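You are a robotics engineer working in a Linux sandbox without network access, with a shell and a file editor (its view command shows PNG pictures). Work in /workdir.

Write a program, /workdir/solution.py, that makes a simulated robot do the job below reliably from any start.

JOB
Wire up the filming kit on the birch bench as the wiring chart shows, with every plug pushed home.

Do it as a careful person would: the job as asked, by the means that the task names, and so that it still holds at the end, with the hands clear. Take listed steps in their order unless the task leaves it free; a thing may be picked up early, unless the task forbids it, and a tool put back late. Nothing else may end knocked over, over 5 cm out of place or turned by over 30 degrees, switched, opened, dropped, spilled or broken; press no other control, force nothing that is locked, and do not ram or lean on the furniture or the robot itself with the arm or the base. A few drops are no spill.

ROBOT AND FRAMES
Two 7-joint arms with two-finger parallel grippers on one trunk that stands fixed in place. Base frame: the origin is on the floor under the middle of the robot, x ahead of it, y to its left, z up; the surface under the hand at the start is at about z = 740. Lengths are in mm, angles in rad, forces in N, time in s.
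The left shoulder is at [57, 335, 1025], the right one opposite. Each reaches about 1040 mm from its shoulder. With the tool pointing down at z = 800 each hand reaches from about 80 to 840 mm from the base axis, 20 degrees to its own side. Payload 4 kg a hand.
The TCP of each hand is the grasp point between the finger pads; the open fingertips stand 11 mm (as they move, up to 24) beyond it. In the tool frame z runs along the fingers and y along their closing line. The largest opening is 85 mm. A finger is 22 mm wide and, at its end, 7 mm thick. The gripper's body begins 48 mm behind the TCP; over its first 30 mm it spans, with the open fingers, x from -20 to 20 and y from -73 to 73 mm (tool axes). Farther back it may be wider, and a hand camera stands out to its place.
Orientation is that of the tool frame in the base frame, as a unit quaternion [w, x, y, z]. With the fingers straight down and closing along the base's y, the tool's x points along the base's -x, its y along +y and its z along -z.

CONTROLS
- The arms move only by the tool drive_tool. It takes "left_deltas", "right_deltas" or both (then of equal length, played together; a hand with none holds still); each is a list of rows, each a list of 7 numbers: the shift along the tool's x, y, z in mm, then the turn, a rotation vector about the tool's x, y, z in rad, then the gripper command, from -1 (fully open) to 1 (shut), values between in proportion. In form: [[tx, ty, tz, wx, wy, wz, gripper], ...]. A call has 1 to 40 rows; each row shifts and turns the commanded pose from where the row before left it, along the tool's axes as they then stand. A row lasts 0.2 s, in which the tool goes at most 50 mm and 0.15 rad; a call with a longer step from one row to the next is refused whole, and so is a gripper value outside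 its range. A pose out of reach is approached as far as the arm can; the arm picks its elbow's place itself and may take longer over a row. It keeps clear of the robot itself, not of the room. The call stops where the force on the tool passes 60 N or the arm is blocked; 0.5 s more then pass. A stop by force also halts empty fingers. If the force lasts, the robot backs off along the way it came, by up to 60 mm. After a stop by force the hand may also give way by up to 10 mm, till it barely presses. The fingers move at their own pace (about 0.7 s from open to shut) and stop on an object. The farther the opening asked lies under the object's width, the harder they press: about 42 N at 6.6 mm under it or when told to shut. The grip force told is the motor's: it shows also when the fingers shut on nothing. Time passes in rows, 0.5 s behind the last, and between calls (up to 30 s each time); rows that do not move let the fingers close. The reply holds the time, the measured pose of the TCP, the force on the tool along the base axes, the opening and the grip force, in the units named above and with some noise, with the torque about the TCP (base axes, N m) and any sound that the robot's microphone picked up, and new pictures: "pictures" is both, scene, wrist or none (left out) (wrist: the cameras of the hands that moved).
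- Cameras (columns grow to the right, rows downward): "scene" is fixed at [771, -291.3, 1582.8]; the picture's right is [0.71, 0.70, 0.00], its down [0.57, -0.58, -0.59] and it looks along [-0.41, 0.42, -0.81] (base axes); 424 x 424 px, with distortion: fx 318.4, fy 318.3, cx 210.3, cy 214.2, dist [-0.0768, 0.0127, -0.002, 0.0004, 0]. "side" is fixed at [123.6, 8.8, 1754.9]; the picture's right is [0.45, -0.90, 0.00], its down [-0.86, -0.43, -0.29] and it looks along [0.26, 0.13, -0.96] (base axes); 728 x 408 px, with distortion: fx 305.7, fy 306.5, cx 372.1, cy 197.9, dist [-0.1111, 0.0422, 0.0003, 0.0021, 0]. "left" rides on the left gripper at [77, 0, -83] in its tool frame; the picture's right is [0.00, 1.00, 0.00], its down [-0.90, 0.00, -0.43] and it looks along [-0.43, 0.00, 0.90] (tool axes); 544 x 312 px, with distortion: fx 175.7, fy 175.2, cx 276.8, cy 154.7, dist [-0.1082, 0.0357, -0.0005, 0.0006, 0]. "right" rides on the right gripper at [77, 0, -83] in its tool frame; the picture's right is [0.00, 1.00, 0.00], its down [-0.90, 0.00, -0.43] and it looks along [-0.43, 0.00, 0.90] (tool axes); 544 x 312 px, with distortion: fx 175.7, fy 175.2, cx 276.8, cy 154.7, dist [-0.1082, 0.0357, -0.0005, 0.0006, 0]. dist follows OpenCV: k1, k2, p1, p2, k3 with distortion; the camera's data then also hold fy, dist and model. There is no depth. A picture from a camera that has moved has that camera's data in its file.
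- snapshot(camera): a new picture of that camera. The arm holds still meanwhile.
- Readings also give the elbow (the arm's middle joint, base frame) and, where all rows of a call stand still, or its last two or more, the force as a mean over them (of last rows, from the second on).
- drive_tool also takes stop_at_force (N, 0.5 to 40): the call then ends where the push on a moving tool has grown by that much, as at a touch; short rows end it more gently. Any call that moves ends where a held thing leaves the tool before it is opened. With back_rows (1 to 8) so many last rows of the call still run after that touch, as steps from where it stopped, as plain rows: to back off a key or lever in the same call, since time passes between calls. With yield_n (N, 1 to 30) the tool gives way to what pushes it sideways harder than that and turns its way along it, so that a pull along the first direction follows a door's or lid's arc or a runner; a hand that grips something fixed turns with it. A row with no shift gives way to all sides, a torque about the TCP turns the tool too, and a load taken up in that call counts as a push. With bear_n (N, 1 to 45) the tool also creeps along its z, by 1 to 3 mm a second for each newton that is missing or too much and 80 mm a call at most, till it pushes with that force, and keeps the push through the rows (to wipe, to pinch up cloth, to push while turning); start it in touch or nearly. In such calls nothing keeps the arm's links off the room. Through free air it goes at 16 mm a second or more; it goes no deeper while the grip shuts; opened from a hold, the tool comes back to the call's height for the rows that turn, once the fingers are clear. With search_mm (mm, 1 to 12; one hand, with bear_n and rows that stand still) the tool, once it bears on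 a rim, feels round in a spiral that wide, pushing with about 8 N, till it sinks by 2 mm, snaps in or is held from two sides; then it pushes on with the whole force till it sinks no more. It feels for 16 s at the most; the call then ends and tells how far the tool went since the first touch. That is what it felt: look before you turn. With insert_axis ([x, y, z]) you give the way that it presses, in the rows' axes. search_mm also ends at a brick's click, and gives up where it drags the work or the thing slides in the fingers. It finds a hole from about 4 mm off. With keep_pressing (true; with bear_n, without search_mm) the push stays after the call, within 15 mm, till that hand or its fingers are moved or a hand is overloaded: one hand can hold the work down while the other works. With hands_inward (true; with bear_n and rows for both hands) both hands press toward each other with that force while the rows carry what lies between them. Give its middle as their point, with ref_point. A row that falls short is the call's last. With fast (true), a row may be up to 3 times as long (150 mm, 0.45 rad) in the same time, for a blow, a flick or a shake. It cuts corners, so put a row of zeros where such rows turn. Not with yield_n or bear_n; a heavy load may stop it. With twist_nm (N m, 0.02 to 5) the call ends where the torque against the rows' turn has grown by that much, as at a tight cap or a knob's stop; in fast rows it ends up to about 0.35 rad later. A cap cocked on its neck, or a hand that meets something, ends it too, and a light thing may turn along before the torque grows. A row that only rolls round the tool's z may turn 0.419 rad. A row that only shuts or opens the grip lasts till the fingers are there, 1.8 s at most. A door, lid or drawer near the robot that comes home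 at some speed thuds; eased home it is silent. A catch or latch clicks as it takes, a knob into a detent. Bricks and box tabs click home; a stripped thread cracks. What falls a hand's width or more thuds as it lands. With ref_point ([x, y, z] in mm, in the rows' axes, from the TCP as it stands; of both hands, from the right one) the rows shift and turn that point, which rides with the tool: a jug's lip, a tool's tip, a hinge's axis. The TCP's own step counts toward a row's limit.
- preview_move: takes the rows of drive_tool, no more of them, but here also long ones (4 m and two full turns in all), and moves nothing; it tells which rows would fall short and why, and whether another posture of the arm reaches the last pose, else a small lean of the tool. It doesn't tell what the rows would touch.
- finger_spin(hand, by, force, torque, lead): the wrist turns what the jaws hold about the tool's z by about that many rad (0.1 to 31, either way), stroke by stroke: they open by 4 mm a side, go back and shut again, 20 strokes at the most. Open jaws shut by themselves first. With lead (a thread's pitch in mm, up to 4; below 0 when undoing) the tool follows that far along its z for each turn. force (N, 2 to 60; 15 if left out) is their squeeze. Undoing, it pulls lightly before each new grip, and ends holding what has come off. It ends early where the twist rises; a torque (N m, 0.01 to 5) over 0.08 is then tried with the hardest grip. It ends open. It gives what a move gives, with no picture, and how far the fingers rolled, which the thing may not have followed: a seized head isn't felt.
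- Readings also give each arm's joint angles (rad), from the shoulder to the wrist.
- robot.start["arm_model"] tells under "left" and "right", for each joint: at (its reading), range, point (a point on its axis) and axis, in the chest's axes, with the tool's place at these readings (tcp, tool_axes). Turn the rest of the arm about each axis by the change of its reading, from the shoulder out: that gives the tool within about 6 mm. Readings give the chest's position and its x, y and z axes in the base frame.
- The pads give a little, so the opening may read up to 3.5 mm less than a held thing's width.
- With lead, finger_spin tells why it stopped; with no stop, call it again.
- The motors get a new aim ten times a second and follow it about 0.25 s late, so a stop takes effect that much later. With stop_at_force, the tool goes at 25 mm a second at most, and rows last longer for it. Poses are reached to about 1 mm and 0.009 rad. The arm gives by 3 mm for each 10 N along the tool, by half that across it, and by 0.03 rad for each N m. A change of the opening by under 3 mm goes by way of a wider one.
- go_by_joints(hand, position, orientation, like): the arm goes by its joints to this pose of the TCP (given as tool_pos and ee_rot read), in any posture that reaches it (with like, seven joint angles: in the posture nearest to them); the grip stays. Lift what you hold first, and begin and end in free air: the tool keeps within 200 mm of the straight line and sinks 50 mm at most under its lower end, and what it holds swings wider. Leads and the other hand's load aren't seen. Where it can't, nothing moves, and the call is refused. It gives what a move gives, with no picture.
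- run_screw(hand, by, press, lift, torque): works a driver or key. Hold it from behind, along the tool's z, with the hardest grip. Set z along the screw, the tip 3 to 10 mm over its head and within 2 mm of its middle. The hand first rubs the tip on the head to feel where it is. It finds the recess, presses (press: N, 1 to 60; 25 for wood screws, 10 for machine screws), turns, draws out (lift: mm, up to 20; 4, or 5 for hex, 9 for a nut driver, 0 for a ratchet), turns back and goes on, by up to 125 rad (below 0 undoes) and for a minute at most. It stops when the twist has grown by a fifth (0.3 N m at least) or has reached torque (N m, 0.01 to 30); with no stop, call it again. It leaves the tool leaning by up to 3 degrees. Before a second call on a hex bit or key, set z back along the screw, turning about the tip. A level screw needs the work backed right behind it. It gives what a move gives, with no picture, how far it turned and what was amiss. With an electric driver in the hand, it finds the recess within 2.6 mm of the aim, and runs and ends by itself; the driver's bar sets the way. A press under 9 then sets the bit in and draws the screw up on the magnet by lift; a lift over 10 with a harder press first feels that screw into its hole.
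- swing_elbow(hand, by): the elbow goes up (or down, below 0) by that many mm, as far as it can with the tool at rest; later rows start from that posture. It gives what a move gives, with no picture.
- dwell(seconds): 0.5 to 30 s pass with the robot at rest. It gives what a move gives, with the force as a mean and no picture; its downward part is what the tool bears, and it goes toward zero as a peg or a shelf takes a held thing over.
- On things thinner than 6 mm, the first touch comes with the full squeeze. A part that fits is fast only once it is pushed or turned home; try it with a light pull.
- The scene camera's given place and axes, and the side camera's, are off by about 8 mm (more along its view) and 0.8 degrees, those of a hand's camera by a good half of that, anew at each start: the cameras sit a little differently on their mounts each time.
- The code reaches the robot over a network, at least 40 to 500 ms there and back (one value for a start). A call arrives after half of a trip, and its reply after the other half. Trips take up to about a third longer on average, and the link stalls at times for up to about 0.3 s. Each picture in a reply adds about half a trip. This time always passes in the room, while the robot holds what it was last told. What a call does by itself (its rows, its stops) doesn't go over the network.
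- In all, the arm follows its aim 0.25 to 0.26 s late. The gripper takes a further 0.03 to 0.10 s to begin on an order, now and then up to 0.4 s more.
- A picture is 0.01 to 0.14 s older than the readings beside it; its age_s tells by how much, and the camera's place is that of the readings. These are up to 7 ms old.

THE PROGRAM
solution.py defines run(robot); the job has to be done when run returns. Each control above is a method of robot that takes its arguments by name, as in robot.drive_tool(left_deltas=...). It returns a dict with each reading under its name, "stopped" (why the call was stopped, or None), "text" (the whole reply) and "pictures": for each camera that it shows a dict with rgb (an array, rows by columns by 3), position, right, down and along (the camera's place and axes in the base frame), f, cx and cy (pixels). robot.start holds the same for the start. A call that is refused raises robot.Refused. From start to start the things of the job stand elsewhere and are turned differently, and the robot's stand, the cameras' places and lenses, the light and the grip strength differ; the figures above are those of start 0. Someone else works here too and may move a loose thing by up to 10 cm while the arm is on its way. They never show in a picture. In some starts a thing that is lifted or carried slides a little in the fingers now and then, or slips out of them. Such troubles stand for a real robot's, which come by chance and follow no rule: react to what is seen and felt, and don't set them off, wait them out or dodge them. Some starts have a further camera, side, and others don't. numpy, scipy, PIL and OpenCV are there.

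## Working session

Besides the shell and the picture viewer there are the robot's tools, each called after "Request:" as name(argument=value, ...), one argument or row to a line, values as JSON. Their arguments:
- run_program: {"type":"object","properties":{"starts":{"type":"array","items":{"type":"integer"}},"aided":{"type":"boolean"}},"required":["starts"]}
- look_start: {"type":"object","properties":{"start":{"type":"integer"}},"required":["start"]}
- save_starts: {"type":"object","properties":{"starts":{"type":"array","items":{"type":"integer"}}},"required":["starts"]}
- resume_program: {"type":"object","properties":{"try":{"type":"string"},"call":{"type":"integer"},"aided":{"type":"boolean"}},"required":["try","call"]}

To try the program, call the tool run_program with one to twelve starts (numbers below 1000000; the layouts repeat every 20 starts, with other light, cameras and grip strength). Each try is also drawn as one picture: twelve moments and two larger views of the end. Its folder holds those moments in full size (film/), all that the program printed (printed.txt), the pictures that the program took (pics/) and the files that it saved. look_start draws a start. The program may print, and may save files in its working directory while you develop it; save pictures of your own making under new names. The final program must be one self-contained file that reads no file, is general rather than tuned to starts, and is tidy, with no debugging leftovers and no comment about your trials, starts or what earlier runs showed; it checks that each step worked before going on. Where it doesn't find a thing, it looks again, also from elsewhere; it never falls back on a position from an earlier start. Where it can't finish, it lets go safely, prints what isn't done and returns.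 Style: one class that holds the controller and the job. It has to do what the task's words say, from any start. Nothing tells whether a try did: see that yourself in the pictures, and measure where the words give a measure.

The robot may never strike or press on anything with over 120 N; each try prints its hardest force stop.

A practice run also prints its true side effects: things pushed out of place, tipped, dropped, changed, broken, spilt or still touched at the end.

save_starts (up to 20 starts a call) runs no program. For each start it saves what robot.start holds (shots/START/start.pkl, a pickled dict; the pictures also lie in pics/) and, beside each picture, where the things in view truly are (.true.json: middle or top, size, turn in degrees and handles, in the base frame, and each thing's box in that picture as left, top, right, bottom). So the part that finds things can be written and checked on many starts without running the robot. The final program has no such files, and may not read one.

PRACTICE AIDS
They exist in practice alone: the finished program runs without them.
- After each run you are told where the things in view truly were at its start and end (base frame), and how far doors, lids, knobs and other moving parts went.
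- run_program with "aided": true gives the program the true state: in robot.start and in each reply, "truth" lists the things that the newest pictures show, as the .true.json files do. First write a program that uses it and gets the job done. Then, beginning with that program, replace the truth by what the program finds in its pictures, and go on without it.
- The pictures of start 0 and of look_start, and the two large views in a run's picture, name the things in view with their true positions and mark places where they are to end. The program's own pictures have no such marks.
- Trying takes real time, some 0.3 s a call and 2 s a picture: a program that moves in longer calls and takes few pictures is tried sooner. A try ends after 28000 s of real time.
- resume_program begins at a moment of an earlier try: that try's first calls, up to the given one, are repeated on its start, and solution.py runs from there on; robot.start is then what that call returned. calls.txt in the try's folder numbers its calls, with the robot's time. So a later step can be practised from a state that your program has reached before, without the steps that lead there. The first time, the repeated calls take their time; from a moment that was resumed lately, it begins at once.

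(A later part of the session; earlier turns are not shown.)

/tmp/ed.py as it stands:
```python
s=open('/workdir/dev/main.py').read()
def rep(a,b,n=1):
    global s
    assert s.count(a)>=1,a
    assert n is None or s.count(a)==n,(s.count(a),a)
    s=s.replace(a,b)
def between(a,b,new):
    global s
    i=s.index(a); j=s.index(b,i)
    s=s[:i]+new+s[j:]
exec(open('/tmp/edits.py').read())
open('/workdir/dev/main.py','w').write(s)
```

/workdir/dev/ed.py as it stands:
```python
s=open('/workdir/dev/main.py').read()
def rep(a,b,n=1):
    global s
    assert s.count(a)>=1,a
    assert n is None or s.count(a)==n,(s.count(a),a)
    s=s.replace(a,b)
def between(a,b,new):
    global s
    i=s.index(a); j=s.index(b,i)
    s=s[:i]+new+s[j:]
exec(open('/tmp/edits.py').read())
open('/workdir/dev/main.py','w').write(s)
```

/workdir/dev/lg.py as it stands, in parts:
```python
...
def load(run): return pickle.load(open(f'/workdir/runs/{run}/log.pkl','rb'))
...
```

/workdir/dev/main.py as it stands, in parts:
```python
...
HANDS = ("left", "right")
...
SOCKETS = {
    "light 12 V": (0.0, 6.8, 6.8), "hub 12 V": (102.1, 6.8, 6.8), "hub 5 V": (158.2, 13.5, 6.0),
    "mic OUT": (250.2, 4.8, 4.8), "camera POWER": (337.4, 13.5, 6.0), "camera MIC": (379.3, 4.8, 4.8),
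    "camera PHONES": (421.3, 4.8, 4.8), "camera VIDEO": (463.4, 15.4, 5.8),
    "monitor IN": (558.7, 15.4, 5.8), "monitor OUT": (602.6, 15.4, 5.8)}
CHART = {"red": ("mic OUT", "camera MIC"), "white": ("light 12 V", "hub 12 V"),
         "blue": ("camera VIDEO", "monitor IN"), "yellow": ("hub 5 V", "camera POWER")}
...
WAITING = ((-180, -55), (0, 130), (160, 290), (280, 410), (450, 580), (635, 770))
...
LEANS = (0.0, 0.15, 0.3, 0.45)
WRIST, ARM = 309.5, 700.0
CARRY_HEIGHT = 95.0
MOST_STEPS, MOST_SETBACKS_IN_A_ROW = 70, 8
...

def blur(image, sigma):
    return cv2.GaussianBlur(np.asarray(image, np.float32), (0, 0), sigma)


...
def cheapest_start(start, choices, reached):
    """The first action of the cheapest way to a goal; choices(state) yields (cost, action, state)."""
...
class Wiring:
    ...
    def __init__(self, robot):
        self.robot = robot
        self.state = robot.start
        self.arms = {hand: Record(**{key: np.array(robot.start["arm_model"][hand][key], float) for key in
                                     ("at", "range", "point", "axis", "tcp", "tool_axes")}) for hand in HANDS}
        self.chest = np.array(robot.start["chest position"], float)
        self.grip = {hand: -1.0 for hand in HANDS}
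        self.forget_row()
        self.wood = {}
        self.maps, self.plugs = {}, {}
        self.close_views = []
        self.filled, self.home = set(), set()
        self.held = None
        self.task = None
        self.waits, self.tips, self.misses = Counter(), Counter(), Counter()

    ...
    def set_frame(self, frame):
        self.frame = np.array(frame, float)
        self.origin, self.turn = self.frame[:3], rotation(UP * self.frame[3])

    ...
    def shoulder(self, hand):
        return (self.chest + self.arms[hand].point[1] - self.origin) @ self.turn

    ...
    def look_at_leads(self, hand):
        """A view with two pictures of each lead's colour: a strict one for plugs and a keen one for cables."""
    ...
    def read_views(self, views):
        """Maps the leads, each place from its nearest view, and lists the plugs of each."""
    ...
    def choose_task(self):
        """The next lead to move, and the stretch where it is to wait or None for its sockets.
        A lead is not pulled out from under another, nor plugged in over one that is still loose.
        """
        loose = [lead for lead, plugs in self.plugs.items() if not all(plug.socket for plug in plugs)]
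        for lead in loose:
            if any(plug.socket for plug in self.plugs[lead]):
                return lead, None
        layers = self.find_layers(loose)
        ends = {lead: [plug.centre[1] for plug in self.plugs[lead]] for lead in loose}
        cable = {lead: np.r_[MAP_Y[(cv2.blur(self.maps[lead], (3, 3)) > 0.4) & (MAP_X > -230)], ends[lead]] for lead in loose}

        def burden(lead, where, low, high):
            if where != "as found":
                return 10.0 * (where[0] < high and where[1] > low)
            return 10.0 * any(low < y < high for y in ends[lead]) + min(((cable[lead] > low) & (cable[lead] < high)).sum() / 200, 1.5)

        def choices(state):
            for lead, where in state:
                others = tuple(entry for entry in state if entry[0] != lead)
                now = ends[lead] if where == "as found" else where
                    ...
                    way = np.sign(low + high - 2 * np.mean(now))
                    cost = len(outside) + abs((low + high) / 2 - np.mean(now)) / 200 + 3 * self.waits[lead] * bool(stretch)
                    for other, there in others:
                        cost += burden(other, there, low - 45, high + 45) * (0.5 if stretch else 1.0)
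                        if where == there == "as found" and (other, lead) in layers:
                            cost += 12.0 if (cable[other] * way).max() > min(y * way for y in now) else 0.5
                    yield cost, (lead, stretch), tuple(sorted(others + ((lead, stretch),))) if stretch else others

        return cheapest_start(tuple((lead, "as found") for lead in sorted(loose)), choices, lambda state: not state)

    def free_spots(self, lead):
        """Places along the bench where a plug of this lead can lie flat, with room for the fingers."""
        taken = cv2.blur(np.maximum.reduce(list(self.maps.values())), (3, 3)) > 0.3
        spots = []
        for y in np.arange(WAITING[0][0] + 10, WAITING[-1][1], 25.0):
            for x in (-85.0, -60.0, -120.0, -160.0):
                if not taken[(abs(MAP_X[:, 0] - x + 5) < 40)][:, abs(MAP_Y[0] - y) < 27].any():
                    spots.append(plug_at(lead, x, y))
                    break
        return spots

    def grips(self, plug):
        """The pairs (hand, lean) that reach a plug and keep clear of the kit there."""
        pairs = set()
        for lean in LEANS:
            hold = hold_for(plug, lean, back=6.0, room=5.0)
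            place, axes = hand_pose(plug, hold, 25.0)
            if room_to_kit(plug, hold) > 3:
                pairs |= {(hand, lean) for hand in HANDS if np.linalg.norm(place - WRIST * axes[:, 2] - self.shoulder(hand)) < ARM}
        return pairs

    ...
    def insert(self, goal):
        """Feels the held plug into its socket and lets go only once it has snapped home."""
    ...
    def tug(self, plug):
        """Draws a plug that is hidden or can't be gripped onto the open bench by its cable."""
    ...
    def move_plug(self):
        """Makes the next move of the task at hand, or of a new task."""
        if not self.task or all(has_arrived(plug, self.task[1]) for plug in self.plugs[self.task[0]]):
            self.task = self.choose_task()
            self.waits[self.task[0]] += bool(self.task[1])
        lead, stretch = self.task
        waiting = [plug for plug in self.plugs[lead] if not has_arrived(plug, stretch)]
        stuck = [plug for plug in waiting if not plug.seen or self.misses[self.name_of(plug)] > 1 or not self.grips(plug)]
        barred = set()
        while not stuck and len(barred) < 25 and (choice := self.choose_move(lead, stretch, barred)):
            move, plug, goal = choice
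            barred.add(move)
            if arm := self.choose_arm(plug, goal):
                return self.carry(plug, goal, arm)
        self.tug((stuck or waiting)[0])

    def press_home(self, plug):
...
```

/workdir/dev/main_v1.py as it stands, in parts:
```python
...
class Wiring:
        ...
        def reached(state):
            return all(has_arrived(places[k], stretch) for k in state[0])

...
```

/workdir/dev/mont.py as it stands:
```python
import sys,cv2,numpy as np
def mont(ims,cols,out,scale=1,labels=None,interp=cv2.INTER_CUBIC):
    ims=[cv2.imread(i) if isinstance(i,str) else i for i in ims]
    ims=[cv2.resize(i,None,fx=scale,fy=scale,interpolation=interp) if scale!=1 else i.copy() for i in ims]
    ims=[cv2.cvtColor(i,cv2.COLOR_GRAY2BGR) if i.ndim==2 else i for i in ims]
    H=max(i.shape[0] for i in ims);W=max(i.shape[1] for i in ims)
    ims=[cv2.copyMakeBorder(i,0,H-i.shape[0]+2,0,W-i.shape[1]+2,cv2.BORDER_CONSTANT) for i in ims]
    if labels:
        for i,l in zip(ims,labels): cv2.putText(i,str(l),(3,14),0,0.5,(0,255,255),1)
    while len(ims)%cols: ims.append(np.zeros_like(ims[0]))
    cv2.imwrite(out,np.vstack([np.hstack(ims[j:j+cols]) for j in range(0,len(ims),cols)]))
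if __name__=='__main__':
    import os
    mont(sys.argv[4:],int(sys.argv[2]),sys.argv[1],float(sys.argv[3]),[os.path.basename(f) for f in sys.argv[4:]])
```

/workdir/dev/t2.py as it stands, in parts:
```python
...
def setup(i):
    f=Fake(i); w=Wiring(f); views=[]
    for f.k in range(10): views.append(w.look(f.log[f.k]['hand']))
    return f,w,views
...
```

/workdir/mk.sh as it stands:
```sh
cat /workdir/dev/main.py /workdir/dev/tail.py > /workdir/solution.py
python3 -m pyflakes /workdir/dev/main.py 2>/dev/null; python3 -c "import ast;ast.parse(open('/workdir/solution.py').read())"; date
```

```bash
cd /workdir && cat > dev/calls.py <<'E'
import sys; sys.path.insert(0,'/workdir/dev')
from lg import *
run=sys.argv[1]; log=load(run)
for k in range(int(sys.argv[2]),int(sys.argv[3])+1):
    n,kw,r=log[k]
    if isinstance(r,str): print(k,n,'REFUSED',r); continue
    if n=='snapshot': print(k,n,kw); continue
    hands=[h for h in HANDS if h+'_deltas' in kw or kw.get('hand')==h]
    ex=[l[:200] for l in r['text'].split('\n') if not l.startswith(('left_','right_','chest','left j','right j','clock','stops so'))]
    for h in hands:
        d=np.array(kw.get(h+'_deltas',[[0]*7]))
        print(k,n[:5],h[0],len(d),'sum',np.round(d[:,:3].sum(0)).tolist(),'->',r[h+'_tool_pos'],'q',np.round(r[h+'_joint angles'],2).tolist(),'F',r[h+'_ft_force'],'o',r[h+'_opening'],ex)
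E
python3 dev/calls.py 014_start24 308 317; echo; python3 dev/calls.py 014_start24 575 595; echo;  python3 dev/calls.py 014_start22 468 474; grep -h REFUSED runs/014*/log.txt | cut -c1-250
```

```text
308 drive l 1 sum [0.0, 0.0, 0.0] -> [423.5, -271.6, 766.9] q [1.04, 1.17, -0.13, 0.78, 0.28, 1.13, 1.94] F [0.9, -0.3, -0.4] o 31.9 []
309 drive l 7 sum [10.0, -0.0, -72.0] -> [402.5, -272.2, 836.5] q [1.06, 1.07, -0.14, 0.79, 0.27, 1.23, 1.93] F [-0.1, -0.1, 1.0] o 31.9 []
310 drive l 10 sum [13.0, 436.0, -163.0] -> [376.5, 164.1, 999.3] q [0.33, 0.18, -0.18, 1.82, 0.04, 1.15, 2.62] F [0.2, 0.3, -0.8] o 85.5 []
310 drive r 10 sum [82.0, 216.0, 0.0] -> [375.9, -228.6, 995.9] q [0.88, 0.12, 0.64, 1.92, -0.07, 1.12, 2.93] F [0.1, -0.6, 0.7] o 85.2 []
311 snapshot {'camera': 'left'}
312 snapshot {'camera': 'right'}
313 drive l 5 sum [-60.0, 193.0, 1.0] -> [388.3, 371.7, 1000.9] q [-0.05, 0.11, 0.09, 1.9, -0.02, 1.14, 2.69] F [1.3, 0.5, 0.1] o 85.5 []
314 drive r 11 sum [10.0, 484.0, 161.0] -> [457.3, 219.0, 838.1] q [1.28, 1.07, 0.59, 0.89, -0.27, 1.2, 1.92] F [0.4, -0.4, -0.1] o 85.2 ['right hand out of reach, approached as far as the arm can: row 11 (row 11: the arm would meet the other arm; short by 36.0 mm and 0.035 rad)']
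315 drive r 1 sum [5.0, 30.0, 12.0] -> [457.1, 218.7, 839.1] q [1.28, 1.07, 0.59, 0.9, -0.27, 1.19, 1.92] F [0.0, -0.2, 0.5] o 85.2 ['right hand out of reach, approached as far as the arm can: row 1 (row 1: the arm would meet the other arm; short by 32.0 mm and 0.035 rad)']
316 drive r 1 sum [6.0, 31.0, 14.0] -> [457.0, 218.6, 839.1] q [1.28, 1.07, 0.59, 0.9, -0.27, 1.19, 1.92] F [-0.5, 0.4, 0.6] o 85.2 ['right hand out of reach, approached as far as the arm can: row 1 (row 1: the arm would meet the other arm; short by 34.0 mm and 0.035 rad)']
317 drive r 1 sum [6.0, 31.0, 14.0] -> [457.0, 218.6, 839.0] q [1.28, 1.07, 0.59, 0.9, -0.27, 1.19, 1.92] F [0.0, 0.2, 0.3] o 85.2 ['right hand out of reach, approached as far as the arm can: row 1 (row 1: the arm would meet the other arm; short by 35.0 mm and 0.035 rad)']

575 drive r 6 sum [-55.0, -227.0, 0.0] -> [360.9, -464.2, 997.4] q [0.38, 0.14, 0.91, 1.93, -0.12, 1.14, 2.99] F [0.5, 0.1, 0.6] o 84.9 []
576 drive l 5 sum [-69.0, -81.0, 176.0] -> [448.7, 77.1, 825.5] q [0.44, 0.59, -0.25, 1.9, 0.39, 0.56, 2.36] F [-0.6, 0.1, -0.3] o 85.6 []
577 snapshot {'camera': 'left'}
578 drive l 1 sum [0.0, 0.0, 0.0] -> [448.6, 77.1, 825.3] q [0.44, 0.59, -0.25, 1.9, 0.39, 0.56, 2.36] F [0.1, -0.1, 0.4] o 34.5 []
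579 drive l 10 sum [1.0, 3.0, 44.0] -> [457.3, 79.9, 784.6] q [0.48, 0.68, -0.18, 1.91, 0.42, 0.46, 2.28] F [-0.7, 0.2, 3.7] o 34.9 []
580 drive l 1 sum [3.0, -1.0, 3.0] -> [456.5, 79.2, 783.1] q [0.48, 0.68, -0.18, 1.91, 0.43, 0.46, 2.27] F [-0.2, 0.8, 5.9] o 34.6 []
581 drive l 1 sum [2.0, -0.0, 1.0] -> [456.4, 78.4, 781.3] q [0.49, 0.68, -0.17, 1.91, 0.43, 0.45, 2.26] F [0.6, 0.9, 6.9] o 34.6 []
582 drive l 1 sum [1.0, 0.0, -0.0] -> [451.8, 79.2, 777.9] q [0.5, 0.69, -0.17, 1.92, 0.43, 0.46, 2.26] F [0.0, 0.1, 0.4] o 34.3 []
583 drive l 4 sum [-8.0, 0.0, -56.0] -> [451.2, 78.7, 833.0] q [0.45, 0.58, -0.25, 1.87, 0.38, 0.61, 2.31] F [0.0, -0.8, 0.0] o 34.3 []
584 drive l 6 sum [66.0, 81.0, -170.0] -> [377.9, 164.6, 998.5] q [0.17, 0.2, -0.36, 1.81, 0.07, 1.15, 2.59] F [0.3, -0.3, -0.3] o 85.4 []
584 drive r 6 sum [82.0, 218.0, 1.0] -> [374.0, -228.4, 997.8] q [0.76, 0.11, 0.5, 1.92, -0.05, 1.12, 2.9] F [-0.2, 0.2, -0.6] o 84.9 []
585 snapshot {'camera': 'left'}
586 snapshot {'camera': 'right'}
587 drive r 5 sum [-51.0, -223.0, 1.0] -> [359.9, -459.6, 995.0] q [0.41, 0.13, 0.92, 1.94, -0.11, 1.12, 2.98] F [0.3, -0.1, -0.2] o 84.9 []
588 drive l 5 sum [-67.0, -80.0, 177.0] -> [448.8, 78.1, 826.5] q [0.44, 0.59, -0.25, 1.89, 0.39, 0.58, 2.36] F [-0.5, 0.1, -0.2] o 85.4 []
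589 snapshot {'camera': 'left'}
590 drive l 1 sum [0.0, 0.0, 0.0] -> [448.8, 78.2, 826.7] q [0.44, 0.59, -0.25, 1.9, 0.39, 0.57, 2.36] F [0.1, -0.3, -0.3] o 34.8 []
591 drive l 11 sum [1.0, 1.0, 46.0] -> [456.5, 78.8, 783.1] q [0.48, 0.68, -0.18, 1.92, 0.43, 0.45, 2.27] F [-0.5, 0.7, 4.3] o 35.3 []
592 drive l 1 sum [2.0, -0.0, 1.0] -> [456.4, 78.6, 782.5] q [0.48, 0.68, -0.18, 1.92, 0.43, 0.45, 2.26] F [2.0, 0.6, 5.7] o 35.3 []
593 drive l 1 sum [2.0, -0.0, 1.0] -> [455.9, 78.3, 782.2] q [0.49, 0.68, -0.18, 1.91, 0.43, 0.46, 2.25] F [1.9, 0.4, 6.3] o 35.3 []
594 drive l 1 sum [1.0, 0.0, 1.0] -> [455.8, 77.9, 781.4] q [0.48, 0.68, -0.18, 1.91, 0.43, 0.46, 2.26] F [2.9, 0.9, 7.3] o 35.3 []
595 drive l 4 sum [3.0, 1.0, 15.0] -> [456.6, 74.5, 778.4] q [0.49, 0.69, -0.18, 1.92, 0.44, 0.42, 2.25] F [-1.4, -1.4, 6.7] o 36.4 ["stopped in row 4 (left hand): the force on the tool changed by as much as was asked; the commanded pose now lies on the row's line, as far along as the tool got"]

468 drive l 1 sum [0.0, 0.0, 0.0] -> [580.3, 170.9, 824.7] q [0.44, 0.74, 0.48, 1.66, -0.84, 0.85, -1.43] F [0.4, 0.2, -1.1] o 35.4 []
469 drive l 11 sum [-4.0, 0.0, 45.0] -> [585.4, 154.5, 782.0] q [0.44, 0.83, 0.43, 1.66, -0.9, 0.77, -1.4] F [-0.2, -0.8, -0.3] o 35.4 []
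470 drive l 1 sum [-0.0, 1.0, -1.0] -> [586.7, 154.7, 783.4] q [0.45, 0.82, 0.44, 1.66, -0.9, 0.76, -1.4] F [-0.2, 0.1, 0.2] o 35.4 []
471 drive l 1 sum [1.0, -0.0, 1.0] -> [586.9, 155.2, 782.4] q [0.44, 0.83, 0.43, 1.66, -0.9, 0.76, -1.39] F [0.3, -0.3, 0.2] o 35.4 []
472 drive l 4 sum [4.0, -0.0, 14.0] -> [587.1, 155.7, 767.0] q [0.42, 0.86, 0.41, 1.66, -0.92, 0.75, -1.37] F [-1.0, 0.3, -0.1] o 35.4 []
473 drive l 1 sum [0.0, 0.0, 0.0] -> [586.3, 154.9, 767.1] q [0.43, 0.86, 0.41, 1.66, -0.92, 0.75, -1.37] F [-0.1, -0.5, -0.6] o 21.2 []
474 drive l 17 sum [-52.0, -7.0, -9.0] -> [588.4, 148.8, 860.5] q [0.64, 0.69, 0.64, 1.69, -0.85, 0.8, -1.87] F [0.2, -1.3, -0.5] o 0.2 ['stopped in row 10 (left hand): the held thing left the tool; the commanded pose is now the measured one']
[68 110s] REFUSED go_by_joints it found no way there; nothing moved
[208 392s] REFUSED go_by_joints it found no way there; nothing moved
[266 485s] REFUSED go_by_joints it found no way there; nothing moved
[345 616s] REFUSED go_by_joints it found no way there; nothing moved
[231 555s] REFUSED go_by_joints it found no way there; nothing moved
[326 813s] REFUSED go_by_joints it found no way there; nothing moved
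[68 182s] REFUSED go_by_joints it found no way there; nothing moved
```

```bash
cd /workdir && cat > /tmp/edits.py <<'E'
between('''        def burden(lead, where''','''        return cheapest_start(tuple((lead''','''        zones = {lead: sorted(SOCKETS[socket][0] for socket in CHART[lead]) for lead in CHART}

        def burden(lead, where, low, high):
            if where != "as found":
                return 10.0 * (overlap(where, (low, high)) > 0)
            return 10.0 * any(low < y < high for y in ends[lead]) + min(((cable[lead] > low) & (cable[lead] < high)).sum() / 300, 1.5)

        def choices(state):
            done = [(low - 35, high + 35) for lead, (low, high) in zones.items() if lead not in dict(state)]
            for lead, where in state:
                others = tuple(entry for entry in state if entry[0] != lead)
                now = ends[lead] if where == "as found" else where
                for stretch in (None,) + WAITING:
                    low, high = stretch or zones[lead]
                    outside = [y for y in now if not (stretch and low <= y <= high)]
                    if not outside or (lead, stretch) in self.hopeless:
                        continue
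                    way = np.mean(now), (low + high) / 2
                    heading = np.sign(way[1] - way[0])
                    cost = len(outside) + abs(way[1] - way[0]) / 150 + (sum(overlap(way, zone) for zone in done) / 130) ** 2
                    if stretch:
                        cost += 3 * self.waits[lead] + 15 * any(overlap(stretch, zone) > 15 for zone in done)
                    for other, there in others:
                        cost += burden(other, there, low - 45, high + 45)
                        if where == there == "as found" and (other, lead) in layers:
                            cost += 12.0 if (cable[other] * heading).max() > min(y * heading for y in now) else 0.5
                    yield cost, (lead, stretch), tuple(sorted(others + ((lead, stretch),))) if stretch else others

''')
rep('''ends[lead]] for lead in loose}

        zones''','''ends[lead]] for lead in loose}
        zones''')
rep('''def blur(''','''def overlap(one, other):
    """The length that two stretches have in common."""
    return max(min(max(one), max(other)) - max(min(one), min(other)), 0)


def blur(''')
rep('''        self.filled, self.home = set(), set()
''','''        self.filled, self.home, self.hopeless = set(), set(), set()
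''')
rep('''            for x in (-85.0, -60.0, -120.0, -160.0):
''','''            beside_plug = any(abs(y - SOCKETS[socket][0]) < 45 for socket in self.filled)
            for x in (-160.0,) if beside_plug else (-85.0, -60.0, -120.0, -160.0):
''')
rep('''                pairs |= {(hand, lean) for hand in HANDS if np.linalg.norm(place - WRIST * axes[:, 2] - self.shoulder(hand)) < ARM}
''','''                pairs |= {(hand, lean) for hand, side in zip(HANDS, (1, -1))
                          if np.linalg.norm(place - WRIST * axes[:, 2] - self.shoulder(hand)) < ARM
                          and side * (self.shoulder(hand)[1] - place[1]) < ACROSS}
''')
rep('WRIST, ARM = 309.5, 700.0\n','WRIST, ARM, ACROSS = 309.5, 700.0, 510.0  # TCP to wrist; how far a wrist goes out and a hand across\n')
rep('''        self.tug((stuck or waiting)[0])
''','''        if stuck or not stretch:
            return self.tug((stuck or waiting)[0])
        self.hopeless.add(self.task)
        self.task = None
''')
E
python3 dev/ed.py; cat > dev/plans.py <<'E'
import sys,re; sys.path.insert(0,'/workdir/dev')
from lg import *
import pickle,heapq,main
from t2 import setup
D=pickle.load(open('dev/ds.pkl','rb'))
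LAY={0:[('blue','white')],5:[('blue','white')],3:[('blue','white')],15:[('blue','white')],4:[('white','blue')],8:[('white','blue')],11:[('white','blue')],18:[('white','blue')],12:[('red','white')],13:[('red','white')],9:[('blue','yellow')],14:[('blue','yellow')]}
def full(start,choices,reached):
    order,seen=count(),set(); q=[(0.,next(order),(),start)]
    while q:
        t,_,p,s=heapq.heappop(q)
        if reached(s): return p
        if s not in seen:
            seen.add(s)
            for c,a,n in choices(s): heapq.heappush(q,(t+c,next(order),p+((a,c),),n))
for i in range(1,21):
    f,w,views=setup(i); w.set_frame(D[i]['rail']); w.mounts=D[i]['mount']
    vs=[]
    for f.k in (6,7): vs.append(w.look_at_leads(f.log[f.k]['hand']))
    w.read_views(vs); w.find_layers=lambda l:set(LAY.get(i%20,[]))
    main.cheapest_start=full
    print(i,' '.join(l[0]+str(sorted(round(p.centre[1]) for p in ps)) for l,ps in w.plugs.items()),'|',' '.join(f"{a[0][0]}{'' if not a[1] else a[1][0]}:{c:.0f}" for a,c in w.choose_task()))
E
python3 dev/plans.py
```

```text
1 r[507, 616] w[242, 350] b[117, 230] y[-81, 26] | r450:1 y-180:2 b635:6 w:4 y:6 r:4 b:3
2 r[513, 622] w[334, 426] b[168, 279] y[-10, 94] | y-180:3 w:4 r450:1 b635:5 y:6 r:4 b:3
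3 r[482, 594] w[237, 350] b[184, 292] y[-54, 45] | r450:1 b635:5 y0:1 w-180:5 r:3 y:3 w:3 b:3
4 r[462, 564] w[328, 430] b[206, 303] y[-16, 90] | y0:1 w-180:5 b635:6 r:3 y:3 w:3 b:3
5 r[520, 630] w[206, 316] b[144, 244] y[-69, 40] | r450:1 y-180:2 b635:5 w:3 y:6 r:4 b:3
6 r[502, 615] w[292, 394] b[123, 234] y[-2, 110] | w-180:5 r280:5 b:4 r:2 y:3 w:3
7 r[514, 614] w[358, 471] b[159, 267] y[-24, 87] | y-180:3 w:5 r450:1 b635:5 y:6 r:4 b:3
8 r[507, 609] w[303, 410] b[176, 273] y[-46, 64] | y-180:3 w:4 r450:1 b635:5 y:6 r:4 b:3
9 r[482, 580] w[292, 387] b[135, 248] y[76, 188] | w-180:5 r450:1 b635:5 r:3 y:3 w:3 b:3
10 r[460, 573] w[342, 453] b[124, 234] y[-88, 4] | b635:5 y160:4 w:4 y:2 r:4 b:3
11 r[404, 504] w[219, 309] b[134, 242] y[-24, 82] | r635:4 w450:4 b160:1 y-180:3 w:5 b450:4 y:6 r:5 b:2
12 r[474, 579] w[306, 405] b[123, 230] y[-26, 86] | b635:6 y0:1 w-180:6 r:3 y:3 w:3 b:3
13 r[466, 579] w[327, 417] b[132, 240] y[-33, 80] | b635:5 y0:1 w-180:6 r:3 y:3 w:3 b:3
14 r[566, 669] w[334, 428] b[32, 144] y[-28, 82] | w280:1 r635:2 b:5 y0:1 w-180:5 r:6 y:3 w:3
15 r[570, 666] w[236, 350] b[184, 291] y[-110, -6] | y-180:1 r635:2 b450:4 w:4 y:6 r:5 b:2
16 r[528, 633] w[334, 435] b[178, 284] y[-100, 9] | y-180:1 w:5 r450:1 b635:5 y:6 r:4 b:3
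17 r[482, 594] w[352, 466] b[165, 270] y[-3, 106] | w-180:7 r450:1 b635:5 r:3 y:3 w:3 b:3
18 r[513, 621] w[216, 328] b[170, 279] y[12] | r635:3 w-180:6 b:4 r:6 y:3 w:3
19 r[513, 626] w[338, 446] b[150, 260] y[-8, 100] | r635:3 w-180:7 b:4 r:6 y:3 w:3
20 r[504, 603] w[226, 336] b[164, 272] y[-9, 100] | r450:1 b635:5 y0:1 w-180:5 r:3 y:3 w:3 b:3
```

```bash
cd /workdir && cat > /tmp/edits.py <<'E'
rep('''                        cost += burden(other, there, low - 45, high + 45)
''','''                        cost += burden(other, there, low - 45, high + 45)
                        cost += 2.0 * (min(way) < np.mean(ends[other] if there == "as found" else there) < max(way))
''')
E
python3 dev/ed.py; python3 dev/plans.py; sh mk.sh
```

```text
1 r[507, 616] w[242, 350] b[117, 230] y[-81, 26] | y-180:2 r635:3 b:6 w:4 r:6 y:7
2 r[513, 622] w[334, 426] b[168, 279] y[-10, 94] | r635:3 y-180:3 w:6 b:4 r:6 y:7
3 r[482, 594] w[237, 350] b[184, 292] y[-54, 45] | y-180:3 r635:3 b:6 w:4 r:6 y:7
4 r[462, 564] w[328, 430] b[206, 303] y[-16, 90] | y-180:3 r635:3 w:6 b:4 r:6 y:7
5 r[520, 630] w[206, 316] b[144, 244] y[-69, 40] | y-180:2 r635:3 b:6 w:3 r:6 y:7
6 r[502, 615] w[292, 394] b[123, 234] y[-2, 110] | w-180:9 r280:5 b:6 r:2 y:3 w:3
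7 r[514, 614] w[358, 471] b[159, 267] y[-24, 87] | r635:3 y-180:3 w:7 b:4 r:6 y:7
8 r[507, 609] w[303, 410] b[176, 273] y[-46, 64] | y-180:3 r635:3 w:6 b:4 r:6 y:7
9 r[482, 580] w[292, 387] b[135, 248] y[76, 188] | r635:3 w-180:9 b:4 r:6 y:3 w:3
10 r[460, 573] w[342, 453] b[124, 234] y[-88, 4] | y-180:2 b635:9 w:4 y:6 r:4 b:3
11 r[404, 504] w[219, 309] b[134, 242] y[-24, 82] | r635:4 w450:4 b160:1 y-180:3 w:7 b:4 r:6 y:7
12 r[474, 579] w[306, 405] b[123, 230] y[-26, 86] | y-180:3 r635:3 b:7 w:4 r:6 y:7
13 r[466, 579] w[327, 417] b[132, 240] y[-33, 80] | y-180:3 b635:9 w:5 y:6 r:4 b:3
14 r[566, 669] w[334, 428] b[32, 144] y[-28, 82] | w280:1 r635:2 b:7 y-180:3 w:4 r:6 y:7
15 r[570, 666] w[236, 350] b[184, 291] y[-110, -6] | y-180:1 r635:2 b:6 w:4 r:6 y:7
16 r[528, 633] w[334, 435] b[178, 284] y[-100, 9] | y-180:1 r635:3 w:7 b:4 r:6 y:7
17 r[482, 594] w[352, 466] b[165, 270] y[-3, 106] | r635:3 y-180:3 w:6 b:4 r:6 y:7
18 r[513, 621] w[216, 328] b[170, 279] y[12] | y-180:2 r635:3 w:7 b:4 r:6 y:7
19 r[513, 626] w[338, 446] b[150, 260] y[-8, 100] | r635:3 y-180:3 w:7 b:4 r:6 y:7
20 r[504, 603] w[226, 336] b[164, 272] y[-9, 100] | r635:3 b:6 y-180:3 w:4 r:6 y:7
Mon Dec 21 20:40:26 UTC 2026
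```

Request:
run_program(
  starts=[30,31,32,33,34,35,36,37,38,39],
)

```text
start 30: the program ran to its end; ended at 1084 s after 459 calls; force stops 0; side effects: none; picture: runs/015_start30/film.png
truly, at the start (base frame, mm): red lead middle [363.0, 155.0, 743.0]; red plug middle [484.0, 198.0, 746.0], turned -96.0 degrees; red plug middle [472.0, 87.0, 746.0], turned -96.0 degrees; white lead middle [454.0, 0.0, 743.0]; white plug middle [553.0, 80.0, 746.0], turned -77.0 degrees; white plug middle [578.0, -30.0, 746.0], turned -77.0 degrees; blue lead middle [392.0, -170.0, 743.0]; blue plug middle [515.0, -142.0, 746.0], turned -104.0 degrees; blue plug middle [489.0, -251.0, 746.0], turned -104.0 degrees; yellow lead middle [441.0, -356.0, 742.0]; yellow plug middle [567.0, -370.0, 745.0], turned -123.0 degrees; yellow plug middle [507.0, -464.0, 745.0], turned -123.0 degrees; wiring chart middle [891.0, -47.0, 978.0], turned -91.0 degrees
truly, at the end (base frame, mm): red lead middle [487.0, -62.0, 756.0]; red plug middle [602.0, 4.0, 770.0], turned -90.0 degrees; red plug middle [602.0, -125.0, 770.0], turned -90.0 degrees; white lead middle [487.0, -326.0, 756.0]; white plug middle [600.0, -273.0, 771.0], turned -90.0 degrees; white plug middle [600.0, -375.0, 770.0], turned -90.0 degrees; blue lead middle [487.0, 133.0, 757.0]; blue plug middle [599.0, 183.0, 771.0], turned -90.0 degrees; blue plug middle [599.0, 88.0, 771.0], turned -90.0 degrees; yellow lead middle [492.0, -128.0, 756.0]; yellow plug middle [599.0, -38.0, 771.0], turned -90.0 degrees; yellow plug middle [599.0, -217.0, 770.0], turned -90.0 degrees; wiring chart middle [891.0, -47.0, 978.0], turned -91.0 degrees
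All four leads are plugged in as the chart shows.

start 31: the program ran to its end; ended at 1261 s after 636 calls; force stops 0; side effects: none; picture: runs/015_start31/film.png
truly, at the start (base frame, mm): red lead middle [506.0, 76.0, 743.0]; red plug middle [583.0, 179.0, 746.0], turned -62.0 degrees; red plug middle [635.0, 80.0, 746.0], turned -62.0 degrees; white lead middle [423.0, -133.0, 743.0]; white plug middle [480.0, -20.0, 746.0], turned -53.0 degrees; white plug middle [547.0, -109.0, 746.0], turned -53.0 degrees; blue lead middle [536.0, -112.0, 743.0]; blue plug middle [660.0, -84.0, 746.0], turned -103.0 degrees; blue plug middle [634.0, -193.0, 746.0], turned -103.0 degrees; yellow lead middle [478.0, -330.0, 742.0]; yellow plug middle [571.0, -243.0, 745.0], turned -73.0 degrees; yellow plug middle [603.0, -350.0, 745.0], turned -73.0 degrees
truly, at the end (base frame, mm): red lead middle [588.0, -12.0, 756.0]; red plug middle [702.0, 54.0, 770.0], turned -90.0 degrees; red plug middle [702.0, -75.0, 770.0], turned -90.0 degrees; white lead middle [599.0, -252.0, 755.0]; white plug middle [699.0, -325.0, 771.0], turned -167.0 degrees; white plug middle [700.0, -223.0, 770.0], turned 90.0 degrees; blue lead middle [588.0, 175.0, 756.0]; blue plug middle [699.0, 233.0, 771.0], turned -90.0 degrees; blue plug middle [699.0, 138.0, 771.0], turned -90.0 degrees; yellow lead middle [592.0, -77.0, 756.0]; yellow plug middle [699.0, 12.0, 771.0], turned -90.0 degrees; yellow plug middle [700.0, -167.0, 770.0], turned -90.0 degrees; wiring chart middle [987.0, 5.0, 978.0], turned -92.0 degrees
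Setback: the fingers missed the white lead.
Setback: the white plug did not snap into light 12 V.
Setback: the white plug did not snap into light 12 V.
Setback: the white plug did not snap into light 12 V.
Setback: the white plug did not snap into light 12 V.
Setback: the white plug did not snap into light 12 V.
All four leads are plugged in as the chart shows.

start 32: the program ran to its end; ended at 785 s after 444 calls; force stops 0; side effects: none; picture: runs/015_start32/film.png
truly, at the start (base frame, mm): red lead middle [393.0, 267.0, 744.0]; red plug middle [491.0, 354.0, 746.0], turned -71.0 degrees; red plug middle [517.0, 249.0, 746.0], turned -73.0 degrees; white lead middle [456.0, 165.0, 743.0]; white plug middle [582.0, 182.0, 746.0], turned -109.0 degrees; white plug middle [546.0, 76.0, 746.0], turned -108.0 degrees; blue lead middle [407.0, -86.0, 743.0]; blue plug middle [497.0, 3.0, 746.0], turned -71.0 degrees; blue plug middle [533.0, -103.0, 746.0], turned -71.0 degrees; yellow lead middle [511.0, -187.0, 742.0]; yellow plug middle [628.0, -140.0, 745.0], turned -94.0 degrees; yellow plug middle [620.0, -251.0, 745.0], turned -94.0 degrees
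truly, at the end (base frame, mm): red lead middle [538.0, 88.0, 756.0]; red plug middle [652.0, 154.0, 770.0], turned -90.0 degrees; red plug middle [652.0, 25.0, 770.0], turned -90.0 degrees; white lead middle [537.0, -175.0, 756.0]; white plug middle [650.0, -123.0, 771.0], turned -90.0 degrees; white plug middle [650.0, -225.0, 771.0], turned -90.0 degrees; blue lead middle [537.0, 283.0, 757.0]; blue plug middle [649.0, 333.0, 771.0], turned -90.0 degrees; blue plug middle [649.0, 238.0, 771.0], turned -90.0 degrees; yellow lead middle [541.0, 23.0, 756.0]; yellow plug middle [649.0, 112.0, 771.0], turned -90.0 degrees; yellow plug middle [649.0, -67.0, 770.0], turned -90.0 degrees; wiring chart middle [940.0, 101.0, 978.0], turned -90.0 degrees
All four leads are plugged in as the chart shows.

start 33: the program ran to its end; ended at 927 s after 419 calls; force stops 0; side effects: none; picture: runs/015_start33/film.png
truly, at the start (base frame, mm): red lead middle [379.0, 331.0, 743.0]; red plug middle [489.0, 403.0, 746.0], turned -82.0 degrees; red plug middle [499.0, 291.0, 746.0], turned -78.0 degrees; white lead middle [377.0, 248.0, 743.0]; white plug middle [507.0, 245.0, 746.0], turned -116.0 degrees; white plug middle [451.0, 148.0, 746.0], turned -116.0 degrees; blue lead middle [436.0, -24.0, 743.0]; blue plug middle [529.0, 62.0, 746.0], turned -74.0 degrees; blue plug middle [561.0, -46.0, 746.0], turned -74.0 degrees; yellow lead middle [500.0, -149.0, 742.0]; yellow plug middle [615.0, -97.0, 745.0], turned -92.0 degrees; yellow plug middle [612.0, -209.0, 745.0], turned -92.0 degrees
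truly, at the end (base frame, mm): red lead middle [568.0, 84.0, 759.0]; red plug middle [652.0, 203.0, 770.0], turned -89.0 degrees; red plug middle [652.0, 75.0, 770.0], turned -90.0 degrees; white lead middle [557.0, -73.0, 755.0]; white plug middle [649.0, -72.0, 770.0], turned -94.0 degrees; white plug middle [649.0, -174.0, 770.0], turned -93.0 degrees; blue lead middle [537.0, 333.0, 757.0]; blue plug middle [649.0, 383.0, 771.0], turned -90.0 degrees; blue plug middle [649.0, 288.0, 771.0], turned -90.0 degrees; yellow lead middle [542.0, 73.0, 751.0]; yellow plug middle [649.0, 162.0, 769.0], turned -90.0 degrees; yellow plug middle [649.0, -17.0, 770.0], turned -91.0 degrees; wiring chart middle [937.0, 152.0, 978.0], turned -91.0 degrees
Setback: the red plug did not snap into mic OUT.
Setback: the red plug did not snap into mic OUT.
Setback: the red plug did not snap into mic OUT.
All four leads are plugged in as the chart shows.

start 34: the program ran to its end; ended at 869 s after 451 calls; force stops 0; side effects: none; picture: runs/015_start34/film.png
truly, at the start (base frame, mm): red lead middle [446.0, 341.0, 743.0]; red plug middle [575.0, 341.0, 746.0], turned -116.0 degrees; red plug middle [527.0, 240.0, 746.0], turned -116.0 degrees; white lead middle [341.0, 1.0, 743.0]; white plug middle [415.0, 104.0, 746.0], turned -62.0 degrees; white plug middle [468.0, 5.0, 746.0], turned -62.0 degrees; blue lead middle [405.0, -255.0, 744.0]; blue plug middle [514.0, -182.0, 746.0], turned -79.0 degrees; blue plug middle [520.0, -293.0, 746.0], turned -80.0 degrees; yellow lead middle [471.0, -291.0, 742.0]; yellow plug middle [590.0, -243.0, 745.0], turned -94.0 degrees; yellow plug middle [579.0, -355.0, 745.0], turned -94.0 degrees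; wiring chart middle [884.0, 20.0, 978.0], turned -90.0 degrees
truly, at the end (base frame, mm): red lead middle [488.0, -11.0, 755.0]; red plug middle [602.0, 54.0, 770.0], turned -90.0 degrees; red plug middle [602.0, -75.0, 770.0], turned -90.0 degrees; white lead middle [487.0, -276.0, 757.0]; white plug middle [600.0, -223.0, 771.0], turned -90.0 degrees; white plug middle [600.0, -325.0, 771.0], turned -90.0 degrees; blue lead middle [487.0, 185.0, 757.0]; blue plug middle [599.0, 233.0, 771.0], turned -90.0 degrees; blue plug middle [599.0, 138.0, 771.0], turned -90.0 degrees; yellow lead middle [491.0, -78.0, 756.0]; yellow plug middle [599.0, 12.0, 771.0], turned -90.0 degrees; yellow plug middle [599.0, -167.0, 771.0], turned -90.0 degrees; wiring chart middle [884.0, 20.0, 978.0], turned -90.0 degrees
All four leads are plugged in as the chart shows.

start 35: the program ran to its end; ended at 846 s after 435 calls; force stops 0; side effects: none; picture: runs/015_start35/film.png
truly, at the start (base frame, mm): red lead middle [416.0, 451.0, 743.0]; red plug middle [544.0, 438.0, 746.0], turned -121.0 degrees; red plug middle [486.0, 343.0, 746.0], turned -121.0 degrees; white lead middle [428.0, 58.0, 744.0]; white plug middle [539.0, 120.0, 746.0], turned -87.0 degrees; white plug middle [544.0, 8.0, 747.0], turned -87.0 degrees; blue lead middle [364.0, -26.0, 744.0]; blue plug middle [454.0, 63.0, 746.0], turned -71.0 degrees; blue plug middle [490.0, -43.0, 746.0], turned -71.0 degrees; yellow lead middle [406.0, -236.0, 742.0]; yellow plug middle [532.0, -231.0, 745.0], turned -114.0 degrees; yellow plug middle [487.0, -333.0, 745.0], turned -114.0 degrees; wiring chart middle [835.0, 128.0, 978.0], turned -91.0 degrees
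truly, at the end (base frame, mm): red lead middle [438.0, 88.0, 755.0]; red plug middle [552.0, 154.0, 770.0], turned -90.0 degrees; red plug middle [552.0, 25.0, 770.0], turned -90.0 degrees; white lead middle [437.0, -173.0, 756.0]; white plug middle [549.0, -123.0, 771.0], turned -90.0 degrees; white plug middle [550.0, -225.0, 770.0], turned -90.0 degrees; blue lead middle [437.0, 281.0, 757.0]; blue plug middle [549.0, 333.0, 771.0], turned -90.0 degrees; blue plug middle [549.0, 238.0, 771.0], turned -90.0 degrees; yellow lead middle [441.0, 23.0, 758.0]; yellow plug middle [549.0, 112.0, 771.0], turned -90.0 degrees; yellow plug middle [549.0, -67.0, 771.0], turned -91.0 degrees; wiring chart middle [835.0, 128.0, 978.0], turned -91.0 degrees
All four leads are plugged in as the chart shows.

start 36: the program ran to its end; ended at 979 s after 475 calls; force stops 0; side effects: none; picture: runs/015_start36/film.png
truly, at the start (base frame, mm): red lead middle [384.0, 247.0, 743.0]; red plug middle [513.0, 256.0, 746.0], turned -112.0 degrees; red plug middle [472.0, 152.0, 746.0], turned -112.0 degrees; white lead middle [443.0, -18.0, 743.0]; white plug middle [541.0, 63.0, 746.0], turned -77.0 degrees; white plug middle [567.0, -46.0, 746.0], turned -77.0 degrees; blue lead middle [378.0, -183.0, 743.0]; blue plug middle [467.0, -93.0, 746.0], turned -71.0 degrees; blue plug middle [503.0, -199.0, 746.0], turned -71.0 degrees; yellow lead middle [455.0, -452.0, 742.0]; yellow plug middle [549.0, -367.0, 745.0], turned -74.0 degrees; yellow plug middle [580.0, -475.0, 745.0], turned -74.0 degrees
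truly, at the end (base frame, mm): red lead middle [488.0, -61.0, 755.0]; red plug middle [602.0, 4.0, 770.0], turned -90.0 degrees; red plug middle [602.0, -125.0, 770.0], turned -90.0 degrees; white lead middle [487.0, -321.0, 756.0]; white plug middle [600.0, -273.0, 771.0], turned -90.0 degrees; white plug middle [599.0, -375.0, 771.0], turned -90.0 degrees; blue lead middle [487.0, 131.0, 756.0]; blue plug middle [599.0, 183.0, 771.0], turned -89.0 degrees; blue plug middle [599.0, 88.0, 770.0], turned -90.0 degrees; yellow lead middle [491.0, -126.0, 758.0]; yellow plug middle [599.0, -38.0, 771.0], turned -90.0 degrees; yellow plug middle [599.0, -217.0, 771.0], turned -90.0 degrees; wiring chart middle [889.0, -40.0, 978.0], turned -88.0 degrees
All four leads are plugged in as the chart shows.

start 37: the program ran to its end; ended at 1060 s after 471 calls; force stops 0; side effects: none; picture: runs/015_start37/film.png
truly, at the start (base frame, mm): red lead middle [461.0, 153.0, 743.0]; red plug middle [573.0, 218.0, 746.0], turned -85.0 degrees; red plug middle [581.0, 106.0, 746.0], turned -88.0 degrees; white lead middle [395.0, 32.0, 743.0]; white plug middle [507.0, 92.0, 746.0], turned -88.0 degrees; white plug middle [512.0, -19.0, 746.0], turned -87.0 degrees; blue lead middle [450.0, -116.0, 743.0]; blue plug middle [576.0, -106.0, 746.0], turned -111.0 degrees; blue plug middle [535.0, -210.0, 746.0], turned -111.0 degrees; yellow lead middle [470.0, -352.0, 742.0]; yellow plug middle [566.0, -269.0, 745.0], turned -75.0 degrees; yellow plug middle [595.0, -377.0, 745.0], turned -75.0 degrees
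truly, at the end (base frame, mm): red lead middle [488.0, -61.0, 755.0]; red plug middle [602.0, 4.0, 770.0], turned -90.0 degrees; red plug middle [602.0, -125.0, 770.0], turned -90.0 degrees; white lead middle [487.0, -322.0, 756.0]; white plug middle [599.0, -273.0, 771.0], turned -90.0 degrees; white plug middle [600.0, -375.0, 771.0], turned -90.0 degrees; blue lead middle [487.0, 134.0, 757.0]; blue plug middle [599.0, 183.0, 771.0], turned -90.0 degrees; blue plug middle [599.0, 88.0, 771.0], turned -90.0 degrees; yellow lead middle [491.0, -127.0, 758.0]; yellow plug middle [599.0, -38.0, 771.0], turned -90.0 degrees; yellow plug middle [599.0, -216.0, 771.0], turned -90.0 degrees; wiring chart middle [887.0, -21.0, 978.0], turned -88.0 degrees
All four leads are plugged in as the chart shows.

start 38: the program ran to its end; ended at 982 s after 449 calls; force stops 0; side effects: none; picture: runs/015_start38/film.png
truly, at the start (base frame, mm): red lead middle [337.0, 224.0, 743.0]; red plug middle [464.0, 246.0, 746.0], turned -106.0 degrees; red plug middle [433.0, 138.0, 746.0], turned -106.0 degrees; white lead middle [299.0, -94.0, 744.0]; white plug middle [418.0, -52.0, 746.0], turned -97.0 degrees; white plug middle [406.0, -163.0, 746.0], turned -96.0 degrees; blue lead middle [389.0, -182.0, 743.0]; blue plug middle [485.0, -99.0, 746.0], turned -76.0 degrees; blue plug middle [513.0, -208.0, 746.0], turned -75.0 degrees; yellow lead middle [442.0, -466.0, 742.0]; yellow plug middle [517.0, -364.0, 745.0], turned -62.0 degrees; yellow plug middle [569.0, -463.0, 745.0], turned -62.0 degrees; wiring chart middle [833.0, -13.0, 978.0], turned -89.0 degrees
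truly, at the end (base frame, mm): red lead middle [438.0, -62.0, 755.0]; red plug middle [552.0, 4.0, 770.0], turned -90.0 degrees; red plug middle [552.0, -125.0, 770.0], turned -90.0 degrees; white lead middle [437.0, -323.0, 756.0]; white plug middle [550.0, -273.0, 771.0], turned -90.0 degrees; white plug middle [550.0, -375.0, 771.0], turned -90.0 degrees; blue lead middle [437.0, 132.0, 757.0]; blue plug middle [549.0, 183.0, 771.0], turned -90.0 degrees; blue plug middle [549.0, 88.0, 771.0], turned -90.0 degrees; yellow lead middle [441.0, -128.0, 759.0]; yellow plug middle [549.0, -38.0, 771.0], turned -90.0 degrees; yellow plug middle [549.0, -217.0, 771.0], turned -90.0 degrees; wiring chart middle [833.0, -13.0, 978.0], turned -89.0 degrees
All four leads are plugged in as the chart shows.

start 39: the program ran to its end; ended at 893 s after 467 calls; force stops 0; side effects: none; picture: runs/015_start39/film.png
truly, at the start (base frame, mm): red lead middle [374.0, 300.0, 743.0]; red plug middle [493.0, 349.0, 746.0], turned -94.0 degrees; red plug middle [486.0, 237.0, 746.0], turned -94.0 degrees; white lead middle [311.0, 152.0, 743.0]; white plug middle [437.0, 173.0, 746.0], turned -107.0 degrees; white plug middle [404.0, 66.0, 746.0], turned -107.0 degrees; blue lead middle [349.0, -45.0, 743.0]; blue plug middle [472.0, -16.0, 746.0], turned -103.0 degrees; blue plug middle [447.0, -125.0, 746.0], turned -103.0 degrees; yellow lead middle [305.0, -254.0, 742.0]; yellow plug middle [403.0, -174.0, 745.0], turned -77.0 degrees; yellow plug middle [428.0, -283.0, 745.0], turned -77.0 degrees; wiring chart middle [784.0, 54.0, 978.0], turned -88.0 degrees
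truly, at the end (base frame, mm): red lead middle [388.0, 38.0, 754.0]; red plug middle [502.0, 104.0, 770.0], turned -90.0 degrees; red plug middle [502.0, -25.0, 770.0], turned -90.0 degrees; white lead middle [387.0, -222.0, 758.0]; white plug middle [500.0, -275.0, 770.0], turned 90.0 degrees; white plug middle [500.0, -173.0, 770.0], turned 90.0 degrees; blue lead middle [388.0, 225.0, 757.0]; blue plug middle [499.0, 283.0, 770.0], turned -90.0 degrees; blue plug middle [499.0, 188.0, 771.0], turned -90.0 degrees; yellow lead middle [391.0, -28.0, 757.0]; yellow plug middle [499.0, 62.0, 771.0], turned -90.0 degrees; yellow plug middle [499.0, -117.0, 770.0], turned -90.0 degrees; wiring chart middle [784.0, 54.0, 978.0], turned -88.0 degrees
Setback: the blue plug did not snap into camera VIDEO.
All four leads are plugged in as the chart shows.
```

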